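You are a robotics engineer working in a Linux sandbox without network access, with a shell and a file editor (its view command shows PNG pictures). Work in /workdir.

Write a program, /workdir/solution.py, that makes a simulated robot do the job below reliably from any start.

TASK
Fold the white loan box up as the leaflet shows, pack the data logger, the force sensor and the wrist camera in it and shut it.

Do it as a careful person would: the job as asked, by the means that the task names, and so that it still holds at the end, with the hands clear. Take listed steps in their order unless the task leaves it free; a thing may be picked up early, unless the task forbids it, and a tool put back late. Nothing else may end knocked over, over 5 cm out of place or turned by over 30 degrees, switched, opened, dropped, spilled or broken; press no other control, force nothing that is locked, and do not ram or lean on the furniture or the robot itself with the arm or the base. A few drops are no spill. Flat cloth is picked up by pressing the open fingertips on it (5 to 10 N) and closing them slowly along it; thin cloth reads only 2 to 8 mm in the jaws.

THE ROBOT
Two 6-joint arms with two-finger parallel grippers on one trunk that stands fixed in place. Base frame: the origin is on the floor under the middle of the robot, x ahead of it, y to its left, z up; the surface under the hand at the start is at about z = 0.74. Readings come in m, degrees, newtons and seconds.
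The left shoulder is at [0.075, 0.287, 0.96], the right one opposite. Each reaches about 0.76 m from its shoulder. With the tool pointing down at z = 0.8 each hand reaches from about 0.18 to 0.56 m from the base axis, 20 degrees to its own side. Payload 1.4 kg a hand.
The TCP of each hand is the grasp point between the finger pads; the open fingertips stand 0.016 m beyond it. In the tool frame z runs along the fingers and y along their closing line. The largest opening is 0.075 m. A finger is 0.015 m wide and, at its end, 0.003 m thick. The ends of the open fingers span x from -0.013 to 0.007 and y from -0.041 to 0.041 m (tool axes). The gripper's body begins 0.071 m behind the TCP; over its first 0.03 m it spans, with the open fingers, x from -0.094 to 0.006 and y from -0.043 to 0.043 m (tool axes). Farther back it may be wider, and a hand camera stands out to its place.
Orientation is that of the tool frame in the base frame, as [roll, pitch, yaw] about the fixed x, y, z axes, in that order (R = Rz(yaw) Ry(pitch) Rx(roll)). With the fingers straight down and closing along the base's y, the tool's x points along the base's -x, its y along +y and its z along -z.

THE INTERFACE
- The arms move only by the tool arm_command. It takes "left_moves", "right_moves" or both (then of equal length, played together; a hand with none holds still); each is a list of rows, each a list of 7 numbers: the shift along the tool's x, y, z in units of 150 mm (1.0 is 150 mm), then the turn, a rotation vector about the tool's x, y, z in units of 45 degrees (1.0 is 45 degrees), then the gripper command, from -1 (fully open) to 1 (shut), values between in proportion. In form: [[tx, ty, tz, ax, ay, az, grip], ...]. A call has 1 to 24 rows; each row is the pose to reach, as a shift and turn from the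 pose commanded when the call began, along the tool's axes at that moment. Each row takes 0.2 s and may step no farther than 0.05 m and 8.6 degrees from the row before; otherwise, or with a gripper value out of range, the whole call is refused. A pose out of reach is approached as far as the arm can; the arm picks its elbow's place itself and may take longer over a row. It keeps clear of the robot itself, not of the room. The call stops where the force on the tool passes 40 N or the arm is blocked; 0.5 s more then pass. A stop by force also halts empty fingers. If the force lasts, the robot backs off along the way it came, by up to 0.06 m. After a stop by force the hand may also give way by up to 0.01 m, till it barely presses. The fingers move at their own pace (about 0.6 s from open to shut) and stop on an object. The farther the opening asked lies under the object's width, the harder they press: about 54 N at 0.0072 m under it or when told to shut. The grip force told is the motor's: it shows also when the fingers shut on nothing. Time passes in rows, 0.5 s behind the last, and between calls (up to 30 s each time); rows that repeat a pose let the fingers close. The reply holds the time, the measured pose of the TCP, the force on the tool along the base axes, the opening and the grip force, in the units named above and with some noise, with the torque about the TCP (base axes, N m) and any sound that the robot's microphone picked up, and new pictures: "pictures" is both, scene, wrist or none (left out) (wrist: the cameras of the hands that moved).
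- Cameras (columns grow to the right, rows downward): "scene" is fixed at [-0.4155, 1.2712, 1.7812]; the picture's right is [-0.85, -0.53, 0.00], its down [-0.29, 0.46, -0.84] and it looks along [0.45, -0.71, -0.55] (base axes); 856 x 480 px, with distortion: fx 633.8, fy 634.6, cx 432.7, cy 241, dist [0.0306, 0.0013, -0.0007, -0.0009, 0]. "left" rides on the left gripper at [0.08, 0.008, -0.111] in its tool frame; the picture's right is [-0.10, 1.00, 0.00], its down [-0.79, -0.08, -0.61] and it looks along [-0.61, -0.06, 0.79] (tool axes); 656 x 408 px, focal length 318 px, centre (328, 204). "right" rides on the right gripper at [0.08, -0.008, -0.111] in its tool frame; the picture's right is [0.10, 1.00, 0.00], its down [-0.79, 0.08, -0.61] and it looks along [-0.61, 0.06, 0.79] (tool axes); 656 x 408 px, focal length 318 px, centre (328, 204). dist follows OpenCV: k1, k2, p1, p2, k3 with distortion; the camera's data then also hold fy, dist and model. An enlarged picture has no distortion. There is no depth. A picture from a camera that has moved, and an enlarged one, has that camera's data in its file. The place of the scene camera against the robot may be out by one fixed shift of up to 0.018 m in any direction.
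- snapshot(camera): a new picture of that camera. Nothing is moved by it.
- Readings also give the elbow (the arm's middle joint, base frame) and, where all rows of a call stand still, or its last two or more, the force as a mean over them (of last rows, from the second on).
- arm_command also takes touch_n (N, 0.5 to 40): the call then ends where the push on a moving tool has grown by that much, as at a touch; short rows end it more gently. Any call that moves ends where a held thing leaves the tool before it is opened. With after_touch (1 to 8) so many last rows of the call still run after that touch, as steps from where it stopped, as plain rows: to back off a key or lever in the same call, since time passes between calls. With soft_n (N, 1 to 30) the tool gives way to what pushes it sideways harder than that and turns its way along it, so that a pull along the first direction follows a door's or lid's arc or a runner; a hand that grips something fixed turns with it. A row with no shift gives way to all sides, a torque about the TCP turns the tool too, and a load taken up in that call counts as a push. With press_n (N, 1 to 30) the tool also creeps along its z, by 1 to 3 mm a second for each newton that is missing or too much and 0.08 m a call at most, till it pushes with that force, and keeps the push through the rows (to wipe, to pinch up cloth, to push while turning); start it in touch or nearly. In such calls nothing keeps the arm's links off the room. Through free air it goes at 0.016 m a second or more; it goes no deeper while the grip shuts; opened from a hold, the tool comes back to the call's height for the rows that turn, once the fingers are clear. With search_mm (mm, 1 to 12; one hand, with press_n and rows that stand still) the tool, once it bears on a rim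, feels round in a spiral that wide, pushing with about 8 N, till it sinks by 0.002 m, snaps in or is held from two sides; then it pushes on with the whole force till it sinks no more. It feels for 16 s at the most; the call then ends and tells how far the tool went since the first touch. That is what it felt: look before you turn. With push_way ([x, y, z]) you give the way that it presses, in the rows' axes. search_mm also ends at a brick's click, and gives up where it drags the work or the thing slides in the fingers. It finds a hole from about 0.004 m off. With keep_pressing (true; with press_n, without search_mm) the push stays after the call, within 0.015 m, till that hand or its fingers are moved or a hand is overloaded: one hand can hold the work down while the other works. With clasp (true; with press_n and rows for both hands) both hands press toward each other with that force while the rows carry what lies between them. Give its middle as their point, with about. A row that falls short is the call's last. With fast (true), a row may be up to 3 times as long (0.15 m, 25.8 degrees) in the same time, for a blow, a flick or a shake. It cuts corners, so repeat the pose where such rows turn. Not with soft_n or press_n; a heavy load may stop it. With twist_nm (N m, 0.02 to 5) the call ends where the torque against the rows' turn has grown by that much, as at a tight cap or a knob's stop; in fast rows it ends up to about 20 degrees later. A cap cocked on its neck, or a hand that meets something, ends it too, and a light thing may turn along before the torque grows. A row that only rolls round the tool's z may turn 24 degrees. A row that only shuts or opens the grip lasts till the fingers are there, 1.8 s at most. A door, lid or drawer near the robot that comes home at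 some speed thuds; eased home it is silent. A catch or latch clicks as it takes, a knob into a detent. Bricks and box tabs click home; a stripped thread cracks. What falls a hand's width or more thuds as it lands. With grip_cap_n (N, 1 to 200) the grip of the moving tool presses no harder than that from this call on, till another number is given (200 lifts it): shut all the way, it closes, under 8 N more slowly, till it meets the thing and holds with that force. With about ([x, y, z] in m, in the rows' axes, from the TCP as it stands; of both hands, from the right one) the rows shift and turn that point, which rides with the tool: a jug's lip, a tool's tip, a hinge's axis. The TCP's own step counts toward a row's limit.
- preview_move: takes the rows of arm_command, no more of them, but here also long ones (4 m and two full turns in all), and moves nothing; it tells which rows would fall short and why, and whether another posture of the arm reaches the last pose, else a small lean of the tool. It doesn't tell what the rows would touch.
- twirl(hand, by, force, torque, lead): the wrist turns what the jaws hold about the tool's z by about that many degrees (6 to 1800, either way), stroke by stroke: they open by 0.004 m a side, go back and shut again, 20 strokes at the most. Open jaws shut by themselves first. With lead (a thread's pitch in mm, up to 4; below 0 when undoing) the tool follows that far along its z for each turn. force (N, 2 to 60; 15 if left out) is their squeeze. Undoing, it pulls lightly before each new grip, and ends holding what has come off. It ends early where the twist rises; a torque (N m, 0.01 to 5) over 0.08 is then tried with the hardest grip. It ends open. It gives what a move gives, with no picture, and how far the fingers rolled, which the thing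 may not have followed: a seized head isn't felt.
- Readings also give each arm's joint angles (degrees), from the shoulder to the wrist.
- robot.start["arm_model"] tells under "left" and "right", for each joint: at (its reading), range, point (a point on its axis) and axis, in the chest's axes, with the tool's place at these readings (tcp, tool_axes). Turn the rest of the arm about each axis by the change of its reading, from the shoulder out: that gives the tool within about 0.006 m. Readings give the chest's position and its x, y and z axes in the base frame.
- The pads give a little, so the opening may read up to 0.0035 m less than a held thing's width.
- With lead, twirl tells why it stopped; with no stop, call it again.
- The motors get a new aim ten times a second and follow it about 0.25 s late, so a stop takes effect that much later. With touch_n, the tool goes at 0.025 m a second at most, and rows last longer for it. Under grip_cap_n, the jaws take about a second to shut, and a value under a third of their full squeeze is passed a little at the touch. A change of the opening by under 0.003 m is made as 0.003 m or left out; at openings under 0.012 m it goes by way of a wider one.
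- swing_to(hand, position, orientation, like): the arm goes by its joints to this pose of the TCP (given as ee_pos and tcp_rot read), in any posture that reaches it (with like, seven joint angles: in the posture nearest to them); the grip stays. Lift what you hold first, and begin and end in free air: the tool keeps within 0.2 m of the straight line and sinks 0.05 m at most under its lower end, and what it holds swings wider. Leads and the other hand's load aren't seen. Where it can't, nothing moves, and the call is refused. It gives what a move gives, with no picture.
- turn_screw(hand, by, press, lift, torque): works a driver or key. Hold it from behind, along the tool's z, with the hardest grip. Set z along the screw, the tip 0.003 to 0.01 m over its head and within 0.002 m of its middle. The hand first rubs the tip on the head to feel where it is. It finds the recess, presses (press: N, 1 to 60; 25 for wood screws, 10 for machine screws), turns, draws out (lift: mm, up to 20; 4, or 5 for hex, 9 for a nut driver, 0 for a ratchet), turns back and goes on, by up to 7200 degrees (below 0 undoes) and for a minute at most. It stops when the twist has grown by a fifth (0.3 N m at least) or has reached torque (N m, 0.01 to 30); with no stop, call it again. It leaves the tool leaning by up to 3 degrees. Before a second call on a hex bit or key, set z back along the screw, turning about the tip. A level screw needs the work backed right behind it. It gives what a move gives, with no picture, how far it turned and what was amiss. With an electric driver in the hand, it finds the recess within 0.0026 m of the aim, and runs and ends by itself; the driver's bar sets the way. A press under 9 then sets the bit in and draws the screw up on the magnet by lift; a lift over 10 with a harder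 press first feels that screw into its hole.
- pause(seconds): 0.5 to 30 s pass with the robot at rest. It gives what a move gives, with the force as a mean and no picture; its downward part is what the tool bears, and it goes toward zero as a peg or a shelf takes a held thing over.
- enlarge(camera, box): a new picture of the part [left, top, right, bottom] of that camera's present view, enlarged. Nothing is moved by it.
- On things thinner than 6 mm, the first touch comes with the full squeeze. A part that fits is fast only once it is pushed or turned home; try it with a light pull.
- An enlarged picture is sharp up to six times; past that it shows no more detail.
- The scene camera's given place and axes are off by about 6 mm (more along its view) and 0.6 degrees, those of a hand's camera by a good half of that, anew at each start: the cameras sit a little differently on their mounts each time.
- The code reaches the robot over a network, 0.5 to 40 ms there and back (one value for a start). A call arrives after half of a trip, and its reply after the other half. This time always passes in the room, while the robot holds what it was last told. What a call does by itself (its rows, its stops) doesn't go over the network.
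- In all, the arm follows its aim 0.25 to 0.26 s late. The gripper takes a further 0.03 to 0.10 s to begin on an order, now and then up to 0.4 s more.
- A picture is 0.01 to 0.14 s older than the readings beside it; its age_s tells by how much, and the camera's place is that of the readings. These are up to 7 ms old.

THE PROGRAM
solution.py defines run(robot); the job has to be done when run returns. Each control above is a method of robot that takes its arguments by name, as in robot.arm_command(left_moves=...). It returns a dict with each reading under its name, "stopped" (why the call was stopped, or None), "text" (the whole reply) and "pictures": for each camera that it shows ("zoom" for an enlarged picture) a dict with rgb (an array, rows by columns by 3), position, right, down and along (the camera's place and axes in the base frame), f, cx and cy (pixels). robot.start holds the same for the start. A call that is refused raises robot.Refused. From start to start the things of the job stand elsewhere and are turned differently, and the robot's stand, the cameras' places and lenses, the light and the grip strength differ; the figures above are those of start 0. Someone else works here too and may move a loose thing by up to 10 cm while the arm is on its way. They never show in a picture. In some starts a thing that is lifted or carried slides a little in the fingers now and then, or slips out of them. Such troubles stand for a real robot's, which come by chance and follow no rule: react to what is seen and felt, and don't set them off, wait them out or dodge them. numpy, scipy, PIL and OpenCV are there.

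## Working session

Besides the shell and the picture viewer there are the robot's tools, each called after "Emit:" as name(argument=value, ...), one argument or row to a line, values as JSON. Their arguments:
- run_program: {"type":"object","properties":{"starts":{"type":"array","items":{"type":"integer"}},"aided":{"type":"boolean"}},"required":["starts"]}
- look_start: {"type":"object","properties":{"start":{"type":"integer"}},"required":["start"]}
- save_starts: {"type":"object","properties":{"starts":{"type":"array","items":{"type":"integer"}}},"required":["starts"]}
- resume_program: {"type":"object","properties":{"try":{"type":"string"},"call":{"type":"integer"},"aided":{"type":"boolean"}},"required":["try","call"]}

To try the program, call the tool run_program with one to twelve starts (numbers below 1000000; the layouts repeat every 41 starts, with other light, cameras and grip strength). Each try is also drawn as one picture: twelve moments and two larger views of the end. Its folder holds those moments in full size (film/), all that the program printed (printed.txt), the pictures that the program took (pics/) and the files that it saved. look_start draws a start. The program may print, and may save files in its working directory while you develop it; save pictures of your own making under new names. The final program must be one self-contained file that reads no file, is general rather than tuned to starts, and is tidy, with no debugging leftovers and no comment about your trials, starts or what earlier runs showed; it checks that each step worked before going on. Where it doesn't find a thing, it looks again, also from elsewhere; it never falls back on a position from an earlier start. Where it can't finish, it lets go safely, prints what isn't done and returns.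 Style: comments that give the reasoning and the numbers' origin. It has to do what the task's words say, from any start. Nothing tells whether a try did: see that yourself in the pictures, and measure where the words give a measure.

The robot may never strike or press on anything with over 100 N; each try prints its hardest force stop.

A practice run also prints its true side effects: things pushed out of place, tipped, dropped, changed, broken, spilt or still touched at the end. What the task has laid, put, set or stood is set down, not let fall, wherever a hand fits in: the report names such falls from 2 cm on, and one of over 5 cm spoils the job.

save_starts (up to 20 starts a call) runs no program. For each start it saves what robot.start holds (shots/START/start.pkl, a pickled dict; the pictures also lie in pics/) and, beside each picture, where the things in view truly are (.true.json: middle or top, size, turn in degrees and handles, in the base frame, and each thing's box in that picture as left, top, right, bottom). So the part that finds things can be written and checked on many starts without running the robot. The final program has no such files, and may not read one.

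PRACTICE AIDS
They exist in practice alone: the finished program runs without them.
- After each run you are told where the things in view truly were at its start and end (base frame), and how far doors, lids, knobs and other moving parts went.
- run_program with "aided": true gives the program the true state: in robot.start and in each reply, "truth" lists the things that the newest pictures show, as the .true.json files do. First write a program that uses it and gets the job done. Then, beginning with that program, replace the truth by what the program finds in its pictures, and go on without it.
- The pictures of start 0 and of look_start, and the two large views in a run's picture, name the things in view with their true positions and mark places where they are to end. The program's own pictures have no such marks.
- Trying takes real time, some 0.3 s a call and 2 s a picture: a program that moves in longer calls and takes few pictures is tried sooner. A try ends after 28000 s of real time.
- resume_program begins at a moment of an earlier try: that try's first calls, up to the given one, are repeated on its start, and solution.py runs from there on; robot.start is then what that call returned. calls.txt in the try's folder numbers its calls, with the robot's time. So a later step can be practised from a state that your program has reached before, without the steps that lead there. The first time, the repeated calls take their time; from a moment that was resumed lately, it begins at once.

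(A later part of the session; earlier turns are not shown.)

Emit:
run_program(
  starts=[1,21,31,5,9,13,73,0,38,10],
  aided=true,
)

```text
start 1: the program ran to its end; ended at 997 s after 521 calls; force stops 0; side effects: none; picture: runs/071_start1/film.png
truly, at the start (base frame, m): white loan box middle [0.384, 0.042, 0.741], turned 10.0 degrees; data logger middle [0.271, -0.183, 0.75], turned -36.0 degrees; white loan box inside top [0.384, 0.043, 0.743], turned 10.0 degrees; force sensor middle [0.234, -0.091, 0.75], turned 24.0 degrees; wrist camera middle [0.461, -0.238, 0.75], turned 112.0 degrees; white loan box left side middle [0.275, 0.022, 0.741], turned to 0.0 degrees (shut 90.0, open 0.0); white loan box left back ear middle [0.257, 0.126, 0.741], turned to 0.0 degrees (shut 90.0, open 0.0); white loan box left front ear middle [0.293, -0.083, 0.741], turned to -0.0 degrees (shut 90.0, open 0.0); white loan box back wall middle [0.366, 0.146, 0.741], turned to -0.0 degrees (shut 90.0, open 0.0); white loan box front wall middle [0.403, -0.063, 0.741], turned to -0.0 degrees (shut 90.0, open 0.0); white loan box left lid wing middle [0.249, 0.231, 0.741], turned to 0.0 degrees (shut 90.0, open 0.0); white loan box wall top middle [0.407, -0.091, 0.741], turned to -0.0 degrees (shut 90.0, open 0.0); white loan box inner wall middle [0.412, -0.118, 0.741], turned to 0.0 degrees (shut 90.0, open 0.0); white loan box lid middle [0.348, 0.246, 0.741], turned to 0.0 degrees (shut 90.0, open 0.0); white loan box right side middle [0.494, 0.061, 0.741], turned to 0.0 degrees (shut 90.0, open 0.0); white loan box right back ear middle [0.475, 0.165, 0.741], turned to 0.0 degrees (shut 90.0, open 0.0)
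truly, at the end (base frame, m): white loan box wall top middle [0.385, -0.066, 0.791], turned to 85.6 degrees (shut 90.0, open 0.0); white loan box front wall middle [0.385, -0.069, 0.766], turned to 89.4 degrees (shut 90.0, open 0.0); white loan box inner wall middle [0.385, -0.062, 0.767], turned to 93.5 degrees (shut 90.0, open 0.0); white loan box lid flap middle [0.385, -0.057, 0.769], turned to 86.5 degrees (shut 90.0, open 0.0); white loan box lid middle [0.383, 0.02, 0.79], turned to 93.1 degrees (shut 90.0, open 0.0); white loan box back wall middle [0.382, 0.095, 0.766], turned to 87.4 degrees (shut 90.0, open 0.0); white loan box left lid wing middle [0.301, 0.016, 0.771], turned to 87.8 degrees (shut 90.0, open 0.0); white loan box left side middle [0.297, 0.011, 0.766], turned to 89.3 degrees (shut 90.0, open 0.0); white loan box right side middle [0.47, 0.014, 0.766], turned to 89.4 degrees (shut 90.0, open 0.0); leaflet middle [0.663, 0.052, 0.873], turned -101.0 degrees
truly, parts that move: white loan box left side turns from 90 (shut) to 0 (open) degrees: 0 at the start, 0 to 139.1 on the way, 89.3 at the end; white loan box left back ear turns from 90 (shut) to 0 (open) degrees: 0 at the start, -6.8 to 149.2 on the way, 89.4 at the end; white loan box left front ear turns from 90 (shut) to 0 (open) degrees: -0 at the start, -6.7 to 149.5 on the way, 89.6 at the end; white loan box back wall turns from 90 (shut) to 0 (open) degrees: -0 at the start, -3.4 to 90.5 on the way, 87.4 at the end; white loan box front wall turns from 90 (shut) to 0 (open) degrees: -0 at the start, -4.8 to 90.6 on the way, 89.4 at the end; white loan box left lid wing turns from 90 (shut) to 0 (open) degrees: 0 at the start, 0 to 146.6 on the way, 87.8 at the end; white loan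 box wall top turns from 90 (shut) to 0 (open) degrees: -0 at the start, -0 to 97.1 on the way, 85.6 at the end; white loan box inner wall turns from 90 (shut) to 0 (open) degrees: 0 at the start, 0 to 108.5 on the way, 93.5 at the end
Could not fold the sides: the far side has stayed flat
The box is folded, packed and shut.

start 21: the program ran to its end; ended at 1078 s after 582 calls; force stops 0; side effects: none; picture: runs/071_start21/film.png
truly, at the start (base frame, m): white loan box middle [0.385, 0.076, 0.741], turned -18.0 degrees; data logger middle [0.215, -0.181, 0.75], turned -81.0 degrees; white loan box inside top [0.385, 0.077, 0.743], turned -18.0 degrees; force sensor middle [0.427, -0.227, 0.75], turned -160.0 degrees; wrist camera middle [0.301, -0.227, 0.75], turned 15.0 degrees; white loan box left side middle [0.279, 0.11, 0.741], turned to 0.0 degrees (shut 90.0, open 0.0); white loan box left front ear middle [0.246, 0.007, 0.741], turned to -0.0 degrees (shut 90.0, open 0.0); white loan box front wall middle [0.352, -0.025, 0.741], turned to -0.0 degrees (shut 90.0, open 0.0); white loan box left back ear middle [0.311, 0.21, 0.741], turned to 0.0 degrees (shut 90.0, open 0.0); white loan box back wall middle [0.417, 0.177, 0.741], turned to -0.0 degrees (shut 90.0, open 0.0); white loan box wall top middle [0.344, -0.052, 0.741], turned to -0.0 degrees (shut 90.0, open 0.0); white loan box inner wall middle [0.335, -0.078, 0.741], turned to 0.0 degrees (shut 90.0, open 0.0); white loan box right side middle [0.491, 0.042, 0.741], turned to 0.0 degrees (shut 90.0, open 0.0); white loan box right front ear middle [0.458, -0.06, 0.741], turned to -0.0 degrees (shut 90.0, open 0.0); white loan box right back ear middle [0.523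, 0.143, 0.741], turned to 0.0 degrees (shut 90.0, open 0.0); white loan box left lid wing middle [0.353, 0.307, 0.741], turned to 0.0 degrees (shut 90.0, open 0.0)
truly, at the end (base frame, m): white loan box wall top middle [0.38, -0.063, 0.791], turned to 85.0 degrees (shut 90.0, open 0.0); white loan box front wall middle [0.38, -0.066, 0.766], turned to 89.4 degrees (shut 90.0, open 0.0); white loan box inner wall middle [0.38, -0.059, 0.767], turned to 94.2 degrees (shut 90.0, open 0.0); white loan box lid flap middle [0.38, -0.055, 0.768], turned to 86.3 degrees (shut 90.0, open 0.0); white loan box back wall middle [0.378, 0.098, 0.766], turned to 87.5 degrees (shut 90.0, open 0.0); white loan box lid middle [0.379, 0.022, 0.789], turned to 93.4 degrees (shut 90.0, open 0.0); white loan box left side middle [0.292, 0.014, 0.766], turned to 89.4 degrees (shut 90.0, open 0.0); white loan box left lid wing middle [0.296, 0.019, 0.77], turned to 87.8 degrees (shut 90.0, open 0.0); white loan box right side middle [0.466, 0.016, 0.766], turned to 89.4 degrees (shut 90.0, open 0.0)
truly, parts that move: white loan box left side turns from 90 (shut) to 0 (open) degrees: 0 at the start, 0 to 139.5 on the way, 89.4 at the end; white loan box left front ear turns from 90 (shut) to 0 (open) degrees: -0 at the start, -7 to 149.6 on the way, 89.6 at the end; white loan box front wall turns from 90 (shut) to 0 (open) degrees: -0 at the start, -2.4 to 90.6 on the way, 89.4 at the end; white loan box left back ear turns from 90 (shut) to 0 (open) degrees: 0 at the start, -7.3 to 148.9 on the way, 89.5 at the end; white loan box back wall turns from 90 (shut) to 0 (open) degrees: -0 at the start, -4.7 to 90.5 on the way, 87.5 at the end; white loan box wall top turns from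 90 (shut) to 0 (open) degrees: -0 at the start, -0 to 97.2 on the way, 85 at the end; white loan box inner wall turns from 90 (shut) to 0 (open) degrees: 0 at the start, 0 to 105.1 on the way, 94.2 at the end; white loan box right side turns from 90 (shut) to 0 (open) degrees: 0 at the start, 0 to 140 on the way, 89.4 at the end
Could not make room: stopped in row 13 (right hand): the held thing left the tool; the commanded pose is now the measured one
Could not fold the sides: the far side has stayed flat
Could not pack the instruments: the wrist camera is not in the jaws, which read 0.0 mm
The box is folded, packed and shut.

start 31: the program ran to its end; ended at 276 s after 212 calls; force stops 0; side effects: none; picture: runs/071_start31/film.png
truly, at the start (base frame, m): white loan box middle [0.318, 0.216, 0.741], turned 37.0 degrees; data logger middle [0.331, -0.122, 0.75], turned 168.0 degrees; white loan box inside top [0.317, 0.217, 0.743], turned 37.0 degrees; force sensor middle [0.238, -0.11, 0.75], turned -5.0 degrees; wrist camera middle [0.442, -0.069, 0.75], turned 143.0 degrees; white loan box front wall middle [0.381, 0.13, 0.741], turned to -0.0 degrees (shut 90.0, open 0.0); white loan box right side middle [0.407, 0.282, 0.741], turned to 0.0 degrees (shut 90.0, open 0.0); white loan box wall top middle [0.398, 0.108, 0.741], turned to -0.0 degrees (shut 90.0, open 0.0); white loan box left front ear middle [0.293, 0.063, 0.741], turned to -0.0 degrees (shut 90.0, open 0.0); white loan box left side middle [0.229, 0.149, 0.741], turned to 0.0 degrees (shut 90.0, open 0.0); white loan box back wall middle [0.254, 0.301, 0.741], turned to -0.0 degrees (shut 90.0, open 0.0); white loan box right front ear middle [0.471, 0.196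, 0.741], turned to -0.0 degrees (shut 90.0, open 0.0); white loan box inner wall middle [0.414, 0.086, 0.741], turned to -0.0 degrees (shut 90.0, open 0.0); white loan box right back ear middle [0.344, 0.367, 0.741], turned to 0.0 degrees (shut 90.0, open 0.0); white loan box left back ear middle [0.166, 0.234, 0.741], turned to 0.0 degrees (shut 90.0, open 0.0); leaflet middle [0.63, 0.19, 0.873], turned -99.0 degrees
truly, at the end (base frame, m): white loan box middle [0.318, 0.216, 0.741], turned 37.0 degrees; data logger middle [0.381, -0.32, 0.75], turned 180.0 degrees; white loan box inside top [0.317, 0.217, 0.743], turned 37.0 degrees; force sensor middle [0.279, -0.321, 0.75], turned -57.0 degrees; white loan box back wall middle [0.254, 0.301, 0.741], turned to -0.0 degrees (shut 90.0, open 0.0); white loan box lid middle [0.194, 0.382, 0.741], turned to -0.0 degrees (shut 90.0, open 0.0); white loan box inner wall middle [0.414, 0.086, 0.741], turned to -0.0 degrees (shut 90.0, open 0.0); white loan box wall top middle [0.398, 0.108, 0.741], turned to -0.0 degrees (shut 90.0, open 0.0); white loan box front wall middle [0.381, 0.13, 0.741], turned to -0.0 degrees (shut 90.0, open 0.0); white loan box left front ear middle [0.293, 0.063, 0.741], turned to -0.0 degrees (shut 90.0, open 0.0); white loan box left lid wing middle [0.111, 0.324, 0.741], turned to 0.0 degrees (shut 90.0, open 0.0); white loan box right lid wing middle [0.273, 0.445, 0.741], turned to 0.0 degrees (shut 90.0, open 0.0); white loan box left back ear middle [0.166, 0.234, 0.741], turned to 0.0 degrees (shut 90.0, open 0.0); white loan box right back ear middle [0.344, 0.367, 0.741], turned to 0.0 degrees (shut 90.0, open 0.0); white loan box lid flap middle [0.137, 0.459, 0.741], turned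 to 0.0 degrees (shut 90.0, open 0.0); white loan box left side middle [0.229, 0.149, 0.741], turned to 0.0 degrees (shut 90.0, open 0.0)
truly, parts that move: white loan box front wall turns from 90 (shut) to 0 (open) degrees: -0 at the start, -0 to -0 on the way, -0 at the end; white loan box right side turns from 90 (shut) to 0 (open) degrees: 0 at the start, 0 to 0 on the way, 0 at the end; white loan box wall top turns from 90 (shut) to 0 (open) degrees: -0 at the start, -0 to -0 on the way, -0 at the end; white loan box left front ear turns from 90 (shut) to 0 (open) degrees: -0 at the start, -0 to -0 on the way, -0 at the end; white loan box left side turns from 90 (shut) to 0 (open) degrees: 0 at the start, 0 to 0 on the way, 0 at the end; white loan box back wall turns from 90 (shut) to 0 (open) degrees: -0 at the start, -0 to -0 on the way, -0 at the end; white loan box right front ear turns from 90 (shut) to 0 (open) degrees: -0 at the start, -0 to -0 on the way, -0 at the end; white loan box inner wall turns from 90 (shut) to 0 (open) degrees: -0 at the start, -0 to -0 on the way, -0 at the end
Could not make room: stopped in row 6 (right hand): the held thing left the tool; the commanded pose is now the measured one
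Could not make room: stopped in row 8 (right hand): the held thing left the tool; the commanded pose is now the measured one
Could not lay the box straight: a move fell short
Could not lay the box straight: a move fell short
Could not lay the box straight: a move fell short
Could not lay the box straight: a move fell short
Could not lay the box straight: a move fell short
Could not lay the box straight: a move fell short
Could not lay the box straight: a move fell short
Could not lay the box straight: a move fell short
Not done: lay the box straight, fold the sides, fold the ears, roll the front wall, fold the wings, fold the flap, stand the back wall up, pack the instruments, shut the box

start 5: the program ran to its end; ended at 1214 s after 647 calls; force stops 0; side effects: none; picture: runs/071_start5/film.png
truly, at the start (base frame, m): white loan box middle [0.465, 0.242, 0.741], turned -25.0 degrees; data logger middle [0.517, -0.022, 0.75], turned -61.0 degrees; white loan box inside top [0.465, 0.243, 0.743], turned -25.0 degrees; force sensor middle [0.662, -0.059, 0.75], turned 44.0 degrees; wrist camera middle [0.58, -0.136, 0.75], turned -119.0 degrees; white loan box left front ear middle [0.318, 0.192, 0.741], turned to -0.0 degrees (shut 90.0, open 0.0); white loan box left side middle [0.364, 0.289, 0.741], turned to 0.0 degrees (shut 90.0, open 0.0); white loan box front wall middle [0.419, 0.146, 0.741], turned to -0.0 degrees (shut 90.0, open 0.0); white loan box wall top middle [0.407, 0.121, 0.741], turned to -0.0 degrees (shut 90.0, open 0.0); white loan box inner wall middle [0.395, 0.096, 0.741], turned to 0.0 degrees (shut 90.0, open 0.0); white loan box left back ear middle [0.41, 0.385, 0.741], turned to 0.0 degrees (shut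 90.0, open 0.0); white loan box right front ear middle [0.519, 0.097, 0.741], turned to -0.0 degrees (shut 90.0, open 0.0); white loan box back wall middle [0.51, 0.338, 0.741], turned to -0.0 degrees (shut 90.0, open 0.0); white loan box right side middle [0.565, 0.194, 0.741], turned to 0.0 degrees (shut 90.0, open 0.0); white loan box right back ear middle [0.61, 0.29, 0.741], turned to 0.0 degrees (shut 90.0, open 0.0); white loan box left lid wing middle [0.464, 0.475, 0.741], turned to 0.0 degrees (shut 90.0, open 0.0)
truly, at the end (base frame, m): white loan box wall top middle [0.386, -0.066, 0.791], turned to 86.0 degrees (shut 90.0, open 0.0); white loan box front wall middle [0.386, -0.07, 0.766], turned to 89.4 degrees (shut 90.0, open 0.0); white loan box inner wall middle [0.386, -0.062, 0.767], turned to 93.2 degrees (shut 90.0, open 0.0); white loan box lid flap middle [0.386, -0.058, 0.77], turned to 86.8 degrees (shut 90.0, open 0.0); white loan box lid middle [0.387, 0.019, 0.79], turned to 92.9 degrees (shut 90.0, open 0.0); white loan box left lid wing middle [0.304, 0.017, 0.771], turned to 87.7 degrees (shut 90.0, open 0.0); white loan box left side middle [0.3, 0.012, 0.766], turned to 89.3 degrees (shut 90.0, open 0.0); white loan box back wall middle [0.387, 0.095, 0.766], turned to 87.4 degrees (shut 90.0, open 0.0); white loan box right side middle [0.473, 0.012, 0.766], turned to 89.3 degrees (shut 90.0, open 0.0)
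truly, parts that move: white loan box left front ear turns from 90 (shut) to 0 (open) degrees: -0 at the start, -6.5 to 149.7 on the way, 89.6 at the end; white loan box left side turns from 90 (shut) to 0 (open) degrees: 0 at the start, 0 to 139 on the way, 89.3 at the end; white loan box front wall turns from 90 (shut) to 0 (open) degrees: -0 at the start, -2.9 to 90.6 on the way, 89.4 at the end; white loan box wall top turns from 90 (shut) to 0 (open) degrees: -0 at the start, -0 to 96.3 on the way, 86 at the end; white loan box inner wall turns from 90 (shut) to 0 (open) degrees: 0 at the start, 0 to 108.6 on the way, 93.2 at the end; white loan box left back ear turns from 90 (shut) to 0 (open) degrees: 0 at the start, -6.7 to 149.1 on the way, 89.5 at the end; white loan box right front ear turns from 90 (shut) to 0 (open) degrees: -0 at the start, -9 to 147.9 on the way, 89.6 at the end; white loan box back wall turns from 90 (shut) to 0 (open) degrees: -0 at the start, -3 to 90.5 on the way, 87.4 at the end
Could not fold the sides: the far side has stayed flat
Could not fold the sides: the far side is not in the jaws, which read 0.0 mm
The box is folded, packed and shut.

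start 9: the program ran to its end; ended at 959 s after 502 calls; force stops 0; side effects: none; picture: runs/071_start9/film.png
truly, at the start (base frame, m): white loan box middle [0.484, 0.068, 0.741], turned 18.0 degrees; data logger middle [0.39, -0.378, 0.75], turned 43.0 degrees; white loan box inside top [0.484, 0.07, 0.743], turned 18.0 degrees; force sensor middle [0.535, -0.212, 0.75], turned -125.0 degrees; wrist camera middle [0.522, -0.326, 0.75], turned -38.0 degrees; white loan box left back ear middle [0.346, 0.135, 0.741], turned to 0.0 degrees (shut 90.0, open 0.0); white loan box left side middle [0.378, 0.034, 0.741], turned to 0.0 degrees (shut 90.0, open 0.0); white loan box back wall middle [0.451, 0.169, 0.741], turned to -0.0 degrees (shut 90.0, open 0.0); white loan box left lid wing middle [0.323, 0.237, 0.741], turned to 0.0 degrees (shut 90.0, open 0.0); white loan box left front ear middle [0.412, -0.068, 0.741], turned to -0.0 degrees (shut 90.0, open 0.0); white loan box lid middle [0.42, 0.265, 0.741], turned to 0.0 degrees (shut 90.0, open 0.0); white loan box inner wall middle [0.534, -0.085, 0.741], turned to 0.0 degrees (shut 90.0, open 0.0); white loan box front wall middle [0.517, -0.033, 0.741], turned to -0.0 degrees (shut 90.0, open 0.0); white loan box wall top middle [0.526, -0.059, 0.741], turned to -0.0 degrees (shut 90.0, open 0.0); white loan box right back ear middle [0.557, 0.203, 0.741], turned to 0.0 degrees (shut 90.0, open 0.0); white loan box right side middle [0.59, 0.103, 0.741], turned to 0.0 degrees (shut 90.0, open 0.0)
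truly, at the end (base frame, m): white loan box wall top middle [0.375, -0.07, 0.791], turned to 86.2 degrees (shut 90.0, open 0.0); white loan box front wall middle [0.375, -0.074, 0.766], turned to 89.4 degrees (shut 90.0, open 0.0); white loan box inner wall middle [0.375, -0.066, 0.767], turned to 93.0 degrees (shut 90.0, open 0.0); white loan box back wall middle [0.378, 0.091, 0.766], turned to 87.5 degrees (shut 90.0, open 0.0); white loan box lid middle [0.377, 0.015, 0.788], turned to 94.1 degrees (shut 90.0, open 0.0); white loan box left side middle [0.29, 0.01, 0.766], turned to 89.5 degrees (shut 90.0, open 0.0); white loan box left lid wing middle [0.294, 0.014, 0.769], turned to 87.8 degrees (shut 90.0, open 0.0); white loan box right side middle [0.464, 0.007, 0.766], turned to 89.5 degrees (shut 90.0, open 0.0)
truly, parts that move: white loan box left back ear turns from 90 (shut) to 0 (open) degrees: 0 at the start, -6 to 149.2 on the way, 89.5 at the end; white loan box left side turns from 90 (shut) to 0 (open) degrees: 0 at the start, 0 to 138.6 on the way, 89.5 at the end; white loan box back wall turns from 90 (shut) to 0 (open) degrees: -0 at the start, -2.5 to 90.5 on the way, 87.5 at the end; white loan box left lid wing turns from 90 (shut) to 0 (open) degrees: 0 at the start, 0 to 146.8 on the way, 87.8 at the end; white loan box left front ear turns from 90 (shut) to 0 (open) degrees: -0 at the start, -5.8 to 149.1 on the way, 89.6 at the end; white loan box lid turns from 90 (shut) to 0 (open) degrees: 0 at the start, -1.2 to 94.1 on the way, 94.1 at the end; white loan box inner wall turns from 90 (shut) to 0 (open) degrees: 0 at the start, 0 to 108.3 on the way, 93 at the end; white loan box front wall turns from 90 (shut) to 0 (open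) degrees: -0 at the start, -2.8 to 90.7 on the way, 89.4 at the end
The box is folded, packed and shut.

start 13: the program ran to its end; ended at 1216 s after 611 calls; force stops 0; side effects: none; picture: runs/071_start13/film.png
truly, at the start (base frame, m): white loan box middle [0.467, 0.077, 0.741], turned -30.0 degrees; data logger middle [0.575, -0.201, 0.75], turned 58.0 degrees; white loan box inside top [0.468, 0.078, 0.743], turned -30.0 degrees; force sensor middle [0.459, -0.167, 0.75], turned 18.0 degrees; wrist camera middle [0.487, -0.296, 0.75], turned -9.0 degrees; white loan box left front ear middle [0.317, 0.04, 0.741], turned to -0.0 degrees (shut 90.0, open 0.0); white loan box inner wall middle [0.385, -0.063, 0.741], turned to 0.0 degrees (shut 90.0, open 0.0); white loan box left side middle [0.371, 0.133, 0.741], turned to 0.0 degrees (shut 90.0, open 0.0); white loan box wall top middle [0.399, -0.039, 0.741], turned to -0.0 degrees (shut 90.0, open 0.0); white loan box front wall middle [0.413, -0.015, 0.741], turned to -0.0 degrees (shut 90.0, open 0.0); white loan box right front ear middle [0.508, -0.072, 0.741], turned to -0.0 degrees (shut 90.0, open 0.0); white loan box left back ear middle [0.425, 0.224, 0.741], turned to 0.0 degrees (shut 90.0, open 0.0); white loan box back wall middle [0.521, 0.168, 0.741], turned to -0.0 degrees (shut 90.0, open 0.0); white loan box right side middle [0.563, 0.02, 0.741], turned to 0.0 degrees (shut 90.0, open 0.0); white loan box left lid wing middle [0.487, 0.309, 0.741], turned to 0.0 degrees (shut 90.0, open 0.0); white loan box right back ear middle [0.616, 0.112, 0.741], turned to 0.0 degrees (shut 90.0, open 0.0)
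truly, at the end (base frame, m): white loan box wall top middle [0.417, -0.06, 0.791], turned to 84.8 degrees (shut 90.0, open 0.0); white loan box front wall middle [0.417, -0.063, 0.766], turned to 89.4 degrees (shut 90.0, open 0.0); white loan box inner wall middle [0.417, -0.056, 0.767], turned to 94.3 degrees (shut 90.0, open 0.0); white loan box left side middle [0.33, 0.018, 0.766], turned to 89.6 degrees (shut 90.0, open 0.0); white loan box left lid wing middle [0.334, 0.022, 0.768], turned to 87.9 degrees (shut 90.0, open 0.0); white loan box back wall middle [0.416, 0.101, 0.766], turned to 88.5 degrees (shut 90.0, open 0.0); white loan box lid middle [0.416, 0.025, 0.787], turned to 94.0 degrees (shut 90.0, open 0.0); white loan box right side middle [0.503, 0.019, 0.766], turned to 89.6 degrees (shut 90.0, open 0.0)
truly, parts that move: white loan box left front ear turns from 90 (shut) to 0 (open) degrees: -0 at the start, -6.4 to 150.7 on the way, 89.6 at the end; white loan box inner wall turns from 90 (shut) to 0 (open) degrees: 0 at the start, 0 to 110.8 on the way, 94.3 at the end; white loan box left side turns from 90 (shut) to 0 (open) degrees: 0 at the start, 0 to 138.9 on the way, 89.6 at the end; white loan box wall top turns from 90 (shut) to 0 (open) degrees: -0 at the start, -0 to 97.1 on the way, 84.8 at the end; white loan box front wall turns from 90 (shut) to 0 (open) degrees: -0 at the start, -2.4 to 90.6 on the way, 89.4 at the end; white loan box right front ear turns from 90 (shut) to 0 (open) degrees: -0 at the start, -6.6 to 148 on the way, 89.6 at the end; white loan box left back ear turns from 90 (shut) to 0 (open) degrees: 0 at the start, -6.5 to 150 on the way, 90.8 at the end; white loan box back wall turns from 90 (shut)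 to 0 (open) degrees: -0 at the start, -7.2 to 90.5 on the way, 88.5 at the end
Could not fold the wings: the far wing is not in the jaws, which read 0.0 mm
The box is folded, packed and shut.

start 73: the program ran to its end; ended at 1144 s after 658 calls; force stops 0; side effects: none; picture: runs/071_start73/film.png
truly, at the start (base frame, m): white loan box middle [0.39, 0.34, 0.741], turned -1.0 degrees; data logger middle [0.263, 0.114, 0.75], turned -152.0 degrees; white loan box inside top [0.391, 0.341, 0.743], turned -1.0 degrees; force sensor middle [0.392, 0.062, 0.75], turned -159.0 degrees; wrist camera middle [0.286, 0.008, 0.75], turned 19.0 degrees; white loan box left side middle [0.279, 0.342, 0.741], turned to 0.0 degrees (shut 90.0, open 0.0); white loan box inner wall middle [0.387, 0.178, 0.741], turned to 0.0 degrees (shut 90.0, open 0.0); white loan box left front ear middle [0.277, 0.234, 0.741], turned to -0.0 degrees (shut 90.0, open 0.0); white loan box wall top middle [0.388, 0.205, 0.741], turned to -0.0 degrees (shut 90.0, open 0.0); white loan box left back ear middle [0.282, 0.447, 0.741], turned to 0.0 degrees (shut 90.0, open 0.0); white loan box front wall middle [0.388, 0.233, 0.741], turned to -0.0 degrees (shut 90.0, open 0.0); white loan box back wall middle [0.393, 0.446, 0.741], turned to -0.0 degrees (shut 90.0, open 0.0); white loan box right side middle [0.502, 0.337, 0.741], turned to 0.0 degrees (shut 90.0, open 0.0); white loan box left lid wing middle [0.294, 0.552, 0.741], turned to 0.0 degrees (shut 90.0, open 0.0); white loan box right front ear middle [0.499, 0.23, 0.741], turned to -0.0 degrees (shut 90.0, open 0.0); white loan box right back ear middle [0.503, 0.443, 0.741], turned to 0.0 degrees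 (shut 90.0, open 0.0)
truly, at the end (base frame, m): white loan box wall top middle [0.366, -0.062, 0.79], turned to 90.8 degrees (shut 90.0, open 0.0); white loan box front wall middle [0.366, -0.066, 0.766], turned to 89.4 degrees (shut 90.0, open 0.0); white loan box inner wall middle [0.366, -0.058, 0.766], turned to 88.4 degrees (shut 90.0, open 0.0); white loan box back wall middle [0.366, 0.099, 0.766], turned to 87.5 degrees (shut 90.0, open 0.0); white loan box lid middle [0.366, 0.023, 0.788], turned to 94.1 degrees (shut 90.0, open 0.0); white loan box left side middle [0.279, 0.016, 0.766], turned to 89.5 degrees (shut 90.0, open 0.0); white loan box left lid wing middle [0.283, 0.021, 0.769], turned to 87.8 degrees (shut 90.0, open 0.0); white loan box right side middle [0.453, 0.016, 0.766], turned to 89.5 degrees (shut 90.0, open 0.0); leaflet middle [0.672, 0.389, 0.873], turned -82.0 degrees
truly, parts that move: white loan box left side turns from 90 (shut) to 0 (open) degrees: 0 at the start, 0 to 138.2 on the way, 89.5 at the end; white loan box inner wall turns from 90 (shut) to 0 (open) degrees: 0 at the start, 0 to 109 on the way, 88.4 at the end; white loan box left front ear turns from 90 (shut) to 0 (open) degrees: -0 at the start, -5.2 to 149.7 on the way, 89.6 at the end; white loan box wall top turns from 90 (shut) to 0 (open) degrees: -0 at the start, -0 to 97.4 on the way, 90.8 at the end; white loan box left back ear turns from 90 (shut) to 0 (open) degrees: 0 at the start, -5.4 to 149.2 on the way, 89.4 at the end; white loan box front wall turns from 90 (shut) to 0 (open) degrees: -0 at the start, -3.3 to 90.7 on the way, 89.4 at the end; white loan box back wall turns from 90 (shut) to 0 (open) degrees: -0 at the start, -4 to 90.5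 on the way, 87.5 at the end; white loan box right side turns from 90 (shut) to 0 (open) degrees: 0 at the start, 0 to 139.8 on the way, 89.5 at the end
Could not fold the wings: the far wing is not in the jaws, which read 0.0 mm
Could not pack the instruments: stopped in row 7 (right hand): the held thing left the tool; the commanded pose is now the measured one
Could not pack the instruments: the box is not seen in the shape that it should have
Could not pack the instruments: the box is not seen in the shape that it should have
Could not pack the instruments: the force sensor is not in the jaws, which read 0.0 mm
Could not pack the instruments: the box is not seen in the shape that it should have
The box is folded, packed and shut.

start 0: the program ran to its end; ended at 946 s after 490 calls; force stops 0; side effects: none; picture: runs/071_start0/film.png
truly, at the start (base frame, m): white loan box middle [0.365, 0.086, 0.741], turned -8.0 degrees; data logger middle [0.431, -0.354, 0.75], turned 45.0 degrees; white loan box inside top [0.365, 0.087, 0.743], turned -8.0 degrees; force sensor middle [0.475, -0.188, 0.75], turned -117.0 degrees; wrist camera middle [0.233, -0.109, 0.75], turned 72.0 degrees; white loan box left side middle [0.255, 0.102, 0.741], turned to 0.0 degrees (shut 90.0, open 0.0); white loan box left front ear middle [0.24, -0.005, 0.741], turned to -0.0 degrees (shut 90.0, open 0.0); white loan box left back ear middle [0.271, 0.206, 0.741], turned to 0.0 degrees (shut 90.0, open 0.0); white loan box front wall middle [0.35, -0.019, 0.741], turned to -0.0 degrees (shut 90.0, open 0.0); white loan box back wall middle [0.38, 0.191, 0.741], turned to -0.0 degrees (shut 90.0, open 0.0); white loan box wall top middle [0.346, -0.047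, 0.741], turned to -0.0 degrees (shut 90.0, open 0.0); white loan box inner wall middle [0.342, -0.074, 0.741], turned to 0.0 degrees (shut 90.0, open 0.0); white loan box right side middle [0.475, 0.07, 0.741], turned to 0.0 degrees (shut 90.0, open 0.0); white loan box left lid wing middle [0.296, 0.309, 0.741], turned to 0.0 degrees (shut 90.0, open 0.0); white loan box right front ear middle [0.459, -0.037, 0.741], turned to -0.0 degrees (shut 90.0, open 0.0); white loan box lid middle [0.395, 0.291, 0.741], turned to 0.0 degrees (shut 90.0, open 0.0)
truly, at the end (base frame, m): white loan box wall top middle [0.375, -0.061, 0.791], turned to 86.4 degrees (shut 90.0, open 0.0); white loan box front wall middle [0.375, -0.064, 0.766], turned to 89.4 degrees (shut 90.0, open 0.0); white loan box inner wall middle [0.375, -0.057, 0.767], turned to 92.8 degrees (shut 90.0, open 0.0); white loan box lid flap middle [0.375, -0.053, 0.768], turned to 86.3 degrees (shut 90.0, open 0.0); white loan box back wall middle [0.374, 0.1, 0.766], turned to 87.5 degrees (shut 90.0, open 0.0); white loan box lid middle [0.375, 0.024, 0.789], turned to 93.4 degrees (shut 90.0, open 0.0); white loan box left side middle [0.288, 0.017, 0.766], turned to 89.4 degrees (shut 90.0, open 0.0); white loan box left lid wing middle [0.292, 0.021, 0.77], turned to 87.8 degrees (shut 90.0, open 0.0); white loan box right side middle [0.461, 0.018, 0.766], turned to 89.4 degrees (shut 90.0, open 0.0); leaflet middle [0.635, 0.212, 0.873], turned -86.0 degrees
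truly, parts that move: white loan box left side turns from 90 (shut) to 0 (open) degrees: 0 at the start, 0 to 138.4 on the way, 89.4 at the end; white loan box left front ear turns from 90 (shut) to 0 (open) degrees: -0 at the start, -5.5 to 149.7 on the way, 89.6 at the end; white loan box left back ear turns from 90 (shut) to 0 (open) degrees: 0 at the start, -5.7 to 149.3 on the way, 89.5 at the end; white loan box front wall turns from 90 (shut) to 0 (open) degrees: -0 at the start, -2.3 to 90.6 on the way, 89.4 at the end; white loan box back wall turns from 90 (shut) to 0 (open) degrees: -0 at the start, -3.9 to 90.5 on the way, 87.5 at the end; white loan box wall top turns from 90 (shut) to 0 (open) degrees: -0 at the start, -0 to 96.6 on the way, 86.4 at the end; white loan box inner wall turns from 90 (shut) to 0 (open) degrees: 0 at the start, 0 to 108.5 on the way, 92.8 at the end; white loan box right side turns from 90 (shut) to 0 (open) degrees: 0 at the start, 0 to 139.5 on the way, 89.4 at the end
The box is folded, packed and shut.

start 38: the program ran to its end; ended at 1021 s after 551 calls; force stops 0; side effects: none; picture: runs/071_start38/film.png
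truly, at the start (base frame, m): white loan box middle [0.295, 0.141, 0.741], turned 7.0 degrees; data logger middle [0.421, -0.122, 0.75], turned -44.0 degrees; white loan box inside top [0.295, 0.142, 0.743], turned 7.0 degrees; force sensor middle [0.406, -0.245, 0.75], turned 41.0 degrees; wrist camera middle [0.328, -0.134, 0.75], turned 58.0 degrees; white loan box front wall middle [0.308, 0.035, 0.741], turned to -0.0 degrees (shut 90.0, open 0.0); white loan box left side middle [0.185, 0.127, 0.741], turned to 0.0 degrees (shut 90.0, open 0.0); white loan box left front ear middle [0.198, 0.02, 0.741], turned to -0.0 degrees (shut 90.0, open 0.0); white loan box wall top middle [0.311, 0.008, 0.741], turned to -0.0 degrees (shut 90.0, open 0.0); white loan box inner wall middle [0.315, -0.02, 0.741], turned to 0.0 degrees (shut 90.0, open 0.0); white loan box back wall middle [0.282, 0.246, 0.741], turned to -0.0 degrees (shut 90.0, open 0.0); white loan box right side middle [0.405, 0.154, 0.741], turned to 0.0 degrees (shut 90.0, open 0.0); white loan box right front ear middle [0.418, 0.048, 0.741], turned to -0.0 degrees (shut 90.0, open 0.0); white loan box right back ear middle [0.392, 0.259, 0.741], turned to 0.0 degrees (shut 90.0, open 0.0); white loan box lid middle [0.269, 0.346, 0.741], turned to 0.0 degrees (shut 90.0, open 0.0); leaflet middle [0.594, 0.185, 0.873], turned -87.0 degrees
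truly, at the end (base frame, m): white loan box wall top middle [0.355, -0.066, 0.791], turned to 85.7 degrees (shut 90.0, open 0.0); white loan box front wall middle [0.355, -0.069, 0.766], turned to 89.4 degrees (shut 90.0, open 0.0); white loan box inner wall middle [0.355, -0.062, 0.767], turned to 93.5 degrees (shut 90.0, open 0.0); white loan box lid flap middle [0.355, -0.058, 0.77], turned to 86.9 degrees (shut 90.0, open 0.0); white loan box back wall middle [0.352, 0.095, 0.766], turned to 87.4 degrees (shut 90.0, open 0.0); white loan box lid middle [0.353, 0.02, 0.79], turned to 92.7 degrees (shut 90.0, open 0.0); white loan box left lid wing middle [0.27, 0.015, 0.771], turned to 87.7 degrees (shut 90.0, open 0.0); white loan box left side middle [0.266, 0.011, 0.766], turned to 89.2 degrees (shut 90.0, open 0.0); white loan box right side middle [0.44, 0.014, 0.766], turned to 89.5 degrees (shut 90.0, open 0.0); leaflet middle [0.605, 0.181, 0.873], turned -90.0 degrees
truly, parts that move: white loan box front wall turns from 90 (shut) to 0 (open) degrees: -0 at the start, -5.5 to 90.6 on the way, 89.4 at the end; white loan box left side turns from 90 (shut) to 0 (open) degrees: 0 at the start, 0 to 138.5 on the way, 89.2 at the end; white loan box left front ear turns from 90 (shut) to 0 (open) degrees: -0 at the start, -5.6 to 150 on the way, 89.6 at the end; white loan box wall top turns from 90 (shut) to 0 (open) degrees: -0 at the start, -0 to 97.2 on the way, 85.7 at the end; white loan box inner wall turns from 90 (shut) to 0 (open) degrees: 0 at the start, 0 to 108.5 on the way, 93.5 at the end; white loan box back wall turns from 90 (shut) to 0 (open) degrees: -0 at the start, -6.4 to 90.5 on the way, 87.4 at the end; white loan box right side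 turns from 90 (shut) to 0 (open) degrees: 0 at the start, 0 to 128.7 on the way, 89.5 at the end; white loan box right front ear turns from 90 (shut) to 0 (open) degrees: -0 at the start, -0 to 148.7 on the way, 89.6 at the end
The box is folded, packed and shut.

start 10: the program ran to its end; ended at 1039 s after 561 calls; force stops 0; side effects: none; picture: runs/071_start10/film.png
truly, at the start (base frame, m): white loan box middle [0.287, 0.099, 0.741], turned -9.0 degrees; data logger middle [0.437, -0.15, 0.75], turned -83.0 degrees; white loan box inside top [0.287, 0.1, 0.743], turned -9.0 degrees; force sensor middle [0.328, -0.154, 0.75], turned -56.0 degrees; wrist camera middle [0.406, -0.232, 0.75], turned 101.0 degrees; white loan box right side middle [0.397, 0.081, 0.741], turned to 0.0 degrees (shut 90.0, open 0.0); white loan box front wall middle [0.27, -0.006, 0.741], turned to -0.0 degrees (shut 90.0, open 0.0); white loan box right front ear middle [0.379, -0.025, 0.741], turned to -0.0 degrees (shut 90.0, open 0.0); white loan box back wall middle [0.304, 0.204, 0.741], turned to -0.0 degrees (shut 90.0, open 0.0); white loan box right back ear middle [0.413, 0.185, 0.741], turned to 0.0 degrees (shut 90.0, open 0.0); white loan box wall top middle [0.266, -0.034, 0.741], turned to -0.0 degrees (shut 90.0, open 0.0); white loan box left side middle [0.177, 0.116, 0.741], turned to -0.0 degrees (shut 90.0, open 0.0); white loan box inner wall middle [0.261, -0.061, 0.741], turned to 0.0 degrees (shut 90.0, open 0.0); white loan box left front ear middle [0.16, 0.01, 0.741], turned to -0.0 degrees (shut 90.0, open 0.0); white loan box left back ear middle [0.194, 0.22, 0.741], turned to 0.0 degrees (shut 90.0, open 0.0); white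 loan box lid middle [0.319, 0.303, 0.741], turned to 0.0 degrees (shut 90.0, open 0.0)
truly, at the end (base frame, m): white loan box middle [0.373, 0.006, 0.741], turned 0.0 degrees; white loan box wall top middle [0.373, -0.073, 0.791], turned to 85.5 degrees (shut 90.0, open 0.0); white loan box front wall middle [0.373, -0.076, 0.766], turned to 89.4 degrees (shut 90.0, open 0.0); white loan box inner wall middle [0.373, -0.069, 0.767], turned to 93.6 degrees (shut 90.0, open 0.0); white loan box lid flap middle [0.373, -0.065, 0.77], turned to 87.0 degrees (shut 90.0, open 0.0); white loan box lid middle [0.373, 0.013, 0.79], turned to 92.6 degrees (shut 90.0, open 0.0); white loan box left lid wing middle [0.291, 0.01, 0.772], turned to 87.7 degrees (shut 90.0, open 0.0); white loan box left side middle [0.286, 0.006, 0.766], turned to 89.2 degrees (shut 90.0, open 0.0); white loan box back wall middle [0.374, 0.088, 0.766], turned to 87.4 degrees (shut 90.0, open 0.0); white loan box right side middle [0.46, 0.005, 0.766], turned to 89.2 degrees (shut 90.0, open 0.0)
truly, parts that move: white loan box right side turns from 90 (shut) to 0 (open) degrees: 0 at the start, 0 to 139.9 on the way, 89.2 at the end; white loan box front wall turns from 90 (shut) to 0 (open) degrees: -0 at the start, -3.6 to 90.6 on the way, 89.4 at the end; white loan box right front ear turns from 90 (shut) to 0 (open) degrees: -0 at the start, -7.8 to 148 on the way, 89.8 at the end; white loan box back wall turns from 90 (shut) to 0 (open) degrees: -0 at the start, -4.5 to 90.5 on the way, 87.4 at the end; white loan box right back ear turns from 90 (shut) to 0 (open) degrees: 0 at the start, -8.1 to 147.7 on the way, 89.4 at the end; white loan box wall top turns from 90 (shut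) to 0 (open) degrees: -0 at the start, -0 to 96.3 on the way, 85.5 at the end; white loan box left side turns from 90 (shut) to 0 (open) degrees: -0 at the start, -0 to 138.2 on the way, 89.2 at the end; white loan box inner wall turns from 90 (shut) to 0 (open) degrees: 0 at the start, 0 to 104.9 on the way, 93.6 at the end
Could not fold the sides: the far side has stayed flat
The box is folded, packed and shut.
```

```bash
cd /workdir; cp -r src src_071
grep -m2 -B2 "reach" runs/071_start31/trace.txt | cut -c1-420; grep -n "#####" runs/071_start73/trace.txt | cut -c1-60; sed -n 1,140p src/h_items.py
```

```text
117 t164 locate/look_at_box l[309 300 199] e[-1 0 -1] F[2 1 0] o75.0 r[308 -202 200] e[-2 -2 0] F[1 -1 1] o72.7 |[-4 4 1] 1/0
   fit 251 2 [322. 215.  -0.] 37
122 t169 slide_box/drag l[233 336 13] e[0 0 11] F[0 -2 0] o0.0 r[400 94 86] e[9 -29 84] F[-5 -3 -1] o7.6 |[-3 3 1] 0/0 STOP None["left hand out of reach, approached as far as the arm can: row 12 (row 12: the arm would meet the robot's body; short by 0.004 m and 0.0 degrees)"]
--
129 t178 locate/look_at_box l[310 302 200] e[0 2 0] F[0 0 -1] o75.0 r[309 -202 200] e[-1 -2 0] F[1 2 1] o75.0 |[-3 3 1] 0/0
   fit 253 0 [324. 213.  -0.] 36
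134 t183 slide_box/drag l[234 334 12] e[0 0 10] F[0 -1 1] o0.0 r[399 91 86] e[7 -29 84] F[-4 -3 -1] o6.2 |[-3 6 1] 1/0 STOP None["left hand out of reach, approached as far as the arm can: row 12 (row 12: the arm would meet the robot's body; short by 0.004 m and 0.0 degrees)"]
328:##### Could not fold the wings: the far wing is not in t
421:##### Could not pack the instruments: stopped in row 7 (
450:##### Could not pack the instruments: the box is not see
464:##### Could not pack the instruments: the box is not see
480:##### Could not pack the instruments: the force sensor i
509:##### Could not pack the instruments: the box is not see
558:##### The box is folded, packed and shut.


# ---------------------------------------------------------------- moving the instruments

# Places in the box. They leave 15 mm along the walls for wings and flap, and room for a finger in between.
BERTHS = {"data logger": (-32, 30), "wrist camera": (-42, -29), "force sensor": (39, -6)}
GRIP_HEIGHT = 6.0


def squared(R):
    """The stance R, turned about the upright till the jaws close along y."""
    return turn(Z, 90 - np.degrees(np.arctan2(R[1, 1], R[0, 1]))) @ R


class Packer(Bench):
    """Picks the instruments up and puts them down, always with the right hand."""

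    def obstacles(self, name):
        """Points on the other instruments and on the box's walls, which a finger must not come down on."""
        points = [place.world(ITEMS[other][0] * scale) for other, place in self.items.items() if other != name
                  for scale in (1, (1, 0, 1), (0, 1, 1))]
        if self.folds:
            points.append(self.box.world(RIMS["base"][0]))
        return np.vstack(points)[:, :2]

    def grasp(self, name, berth):
        """The best stance to take an instrument in: square to its faces, upright, and clear of its neighbours."""
        place, period, arm = self.items[name], ITEMS[name][1], self.right
        p, obstacles, options = place.origin + GRIP_HEIGHT * Z, self.obstacles(name), []
        easiest = np.degrees(np.arctan2(*(arm.shoulder - p)[1::-1])) % 360
        for azimuth in easiest + np.arange(-105, 106, 3):
            skew = abs(wrap(azimuth - place.yaw, period)) if period > 15 else 0
            fingers = p[:2] + np.outer((-38, 38), cs(azimuth + 90))
            crowding = max(18 - np.linalg.norm(obstacles - fingers[:, None], axis=2).min(), 0)
            options += [(skew + 0.6 * abs(lean) + 4 * crowding + abs(azimuth - easiest) / 15, azimuth, lean)
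                        for lean in range(-30, 31, 5) if skew < 20]
        for _, azimuth, lean in sorted(options):
            R = stance(azimuth) @ turn(Y, lean)  # leant about the closing line, both tips are equally low
            delivers = berth is None or abs(lean) <= 20 and arm.reaches(self.box.world((*berth, 80)),
                                                                        self.box.R @ squared(R))
            if delivers and arm.reaches(p, R, 68) and arm.reaches(p + 74 * Z, R, 68):
                return R
        return None

    def approach(self, name, berth):
        """Hover over an instrument till a look from there confirms its place: it may have been moved."""
        arm = self.right
        for _ in range(8):
            arm.frame, place = WORLD, self.items[name]
            R = self.grasp(name, berth)
            inward = (arm.shoulder - place.origin) * (1, 1, 0)
            beyond, inward = norm(inward) - 500, inward / norm(inward)
            azimuth = np.degrees(np.arctan2(inward[1], inward[0])) % 360
            if R is None:
                arm.hover(place.origin + max(beyond, 80) * inward, stance(azimuth, *15 * inward[:2]), OPEN, 100)
            else:
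                arm.rise(80)
                arm.to(place.origin + 70 * Z, R, OPEN, step=35, swing=True)
            if not self.spy(name, [self.view(arm)]):
                self.look_for(name)
            elif norm(self.items[name].origin - place.origin) < 15:
                if R is not None and self.grasp(name, berth) is not None:
                    return self.grasp(name, berth)
                # Too far off to grip. With its camera to the side the hand can lean further, and draw it nearer.
                top = self.items[name].origin + 20 * Z + 6 * inward
                way = [top + s * inward for s in np.arange(0, np.clip(beyond, 40, 100), 8)]
                self.drag({arm: way}, lambda _: stance(azimuth + 80), 5)
                self.items[name] = spot(*way[-1][:2], self.items[name].yaw)
        raise Trouble(f"the {name} cannot be got at")

    def take(self, name, berth=None):
        """Grip an instrument with 25 N. Returns the stance that holds it level with the camera at azimuth 180."""
        arm, R = self.right, self.approach(name, berth)
        p = self.items[name].origin + GRIP_HEIGHT * Z
        arm.to(p + 60 * Z, R, swing=True)
        arm.to(p + 22 * Z)
        self.play()
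        arm.to(p, step=5)
        self.play()
        if arm.tip()[2] > GRIP_HEIGHT + 8:
            raise Trouble(f"a finger has landed on something beside the {name}")
        self.grip(arm, name, width=(34, 58), grip_cap_n=25)
        self.taken_from = p, R
        return squared(R)

    def put(self, name, p, R, height):
        """Carry what is held no higher than need be, and open only when it stands."""
        arm = self.right
        arm.rise(height)
        arm.to((p[0], p[1], height), R, step=25, swing=True)
        self.play()
        if arm.opening < 30:
            raise Trouble(f"the {name} has slipped out")
        arm.to(p + 20 * Z)
        arm.to(p + (GRIP_HEIGHT - 1) * Z, push=-Z, step=5)
        self.play()
        if arm.tip()[2] > p[2] + GRIP_HEIGHT + 10:
            raise Trouble(f"the {name} has come down on something")
        self.items[name] = spot(*arm.frame.world(p)[:2], Frame(p, arm.frame.R @ R).yaw)
        self.release(arm, arm.opening + 12, 80)
        self.play()

    def clear_room(self):
        """The front wall and the hand that folds it need the table up to y = -220: set the instruments aside."""
        for name in ITEMS:
            if name not in self.items and not self.spy(name, self.views):
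                self.look_for(name)
        arm, y = self.right, max(-320, self.right_edge + 55)
        for name in sorted(ITEMS, key=lambda name: norm(self.items[name].origin - arm.shoulder)):
            if self.items[name].origin[1] < max(y + 15, -275) and self.items[name].origin[0] < 560:
                continue
            R = self.take(name)
            others = [place.origin for other, place in self.items.items() if other != name]
            places = [vec(x, row, 0) for x in range(self.near_edge + 55, 551, 10) for row in (y, y - 80)
                      if row >= self.right_edge + 55 and arm.reaches((x, row, 0), R) and arm.reaches((x, row, 80), R)]
            self.put(name, min(places, default=self.items[name].origin,
                               key=lambda p: abs(p[0] - 290) - p[1] - 20 * min(95, *(norm(p - o) for o in others))),
                     R, 45)

    def astray(self):
        """The instruments that a look shows outside the box, or where its wings and flap have to go."""
        self.locate()
        self.right.hover((-30, 0), stance(180), OPEN, 100)
        views = [self.view(self.right)]
        if not all([self.spy(name, views) for name in ITEMS]):  # it may be in the walls' shade, or on the table
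            views += [self.look_out(*lookout) for lookout in LOOKOUTS[:3]]
        return [name for name in ITEMS if self.spy(name, views) and np.any(
            np.abs(self.box.local(self.items[name].world(ITEMS[name][0]))[:, :2] - (0, 6)) > (75, 68))]

    def pack(self):
        for name, berth in BERTHS.items():
            if name in self.unpacked:
                self.locate()
                R = self.take(name, berth)
                self.right.frame = self.box
                self.put(name, vec(*berth, CARD), R, 72)
                self.unpacked.remove(name)
        self.unpacked = self.astray()
        if self.unpacked:
            raise Trouble(f"these are not in their places: {self.unpacked}")
```

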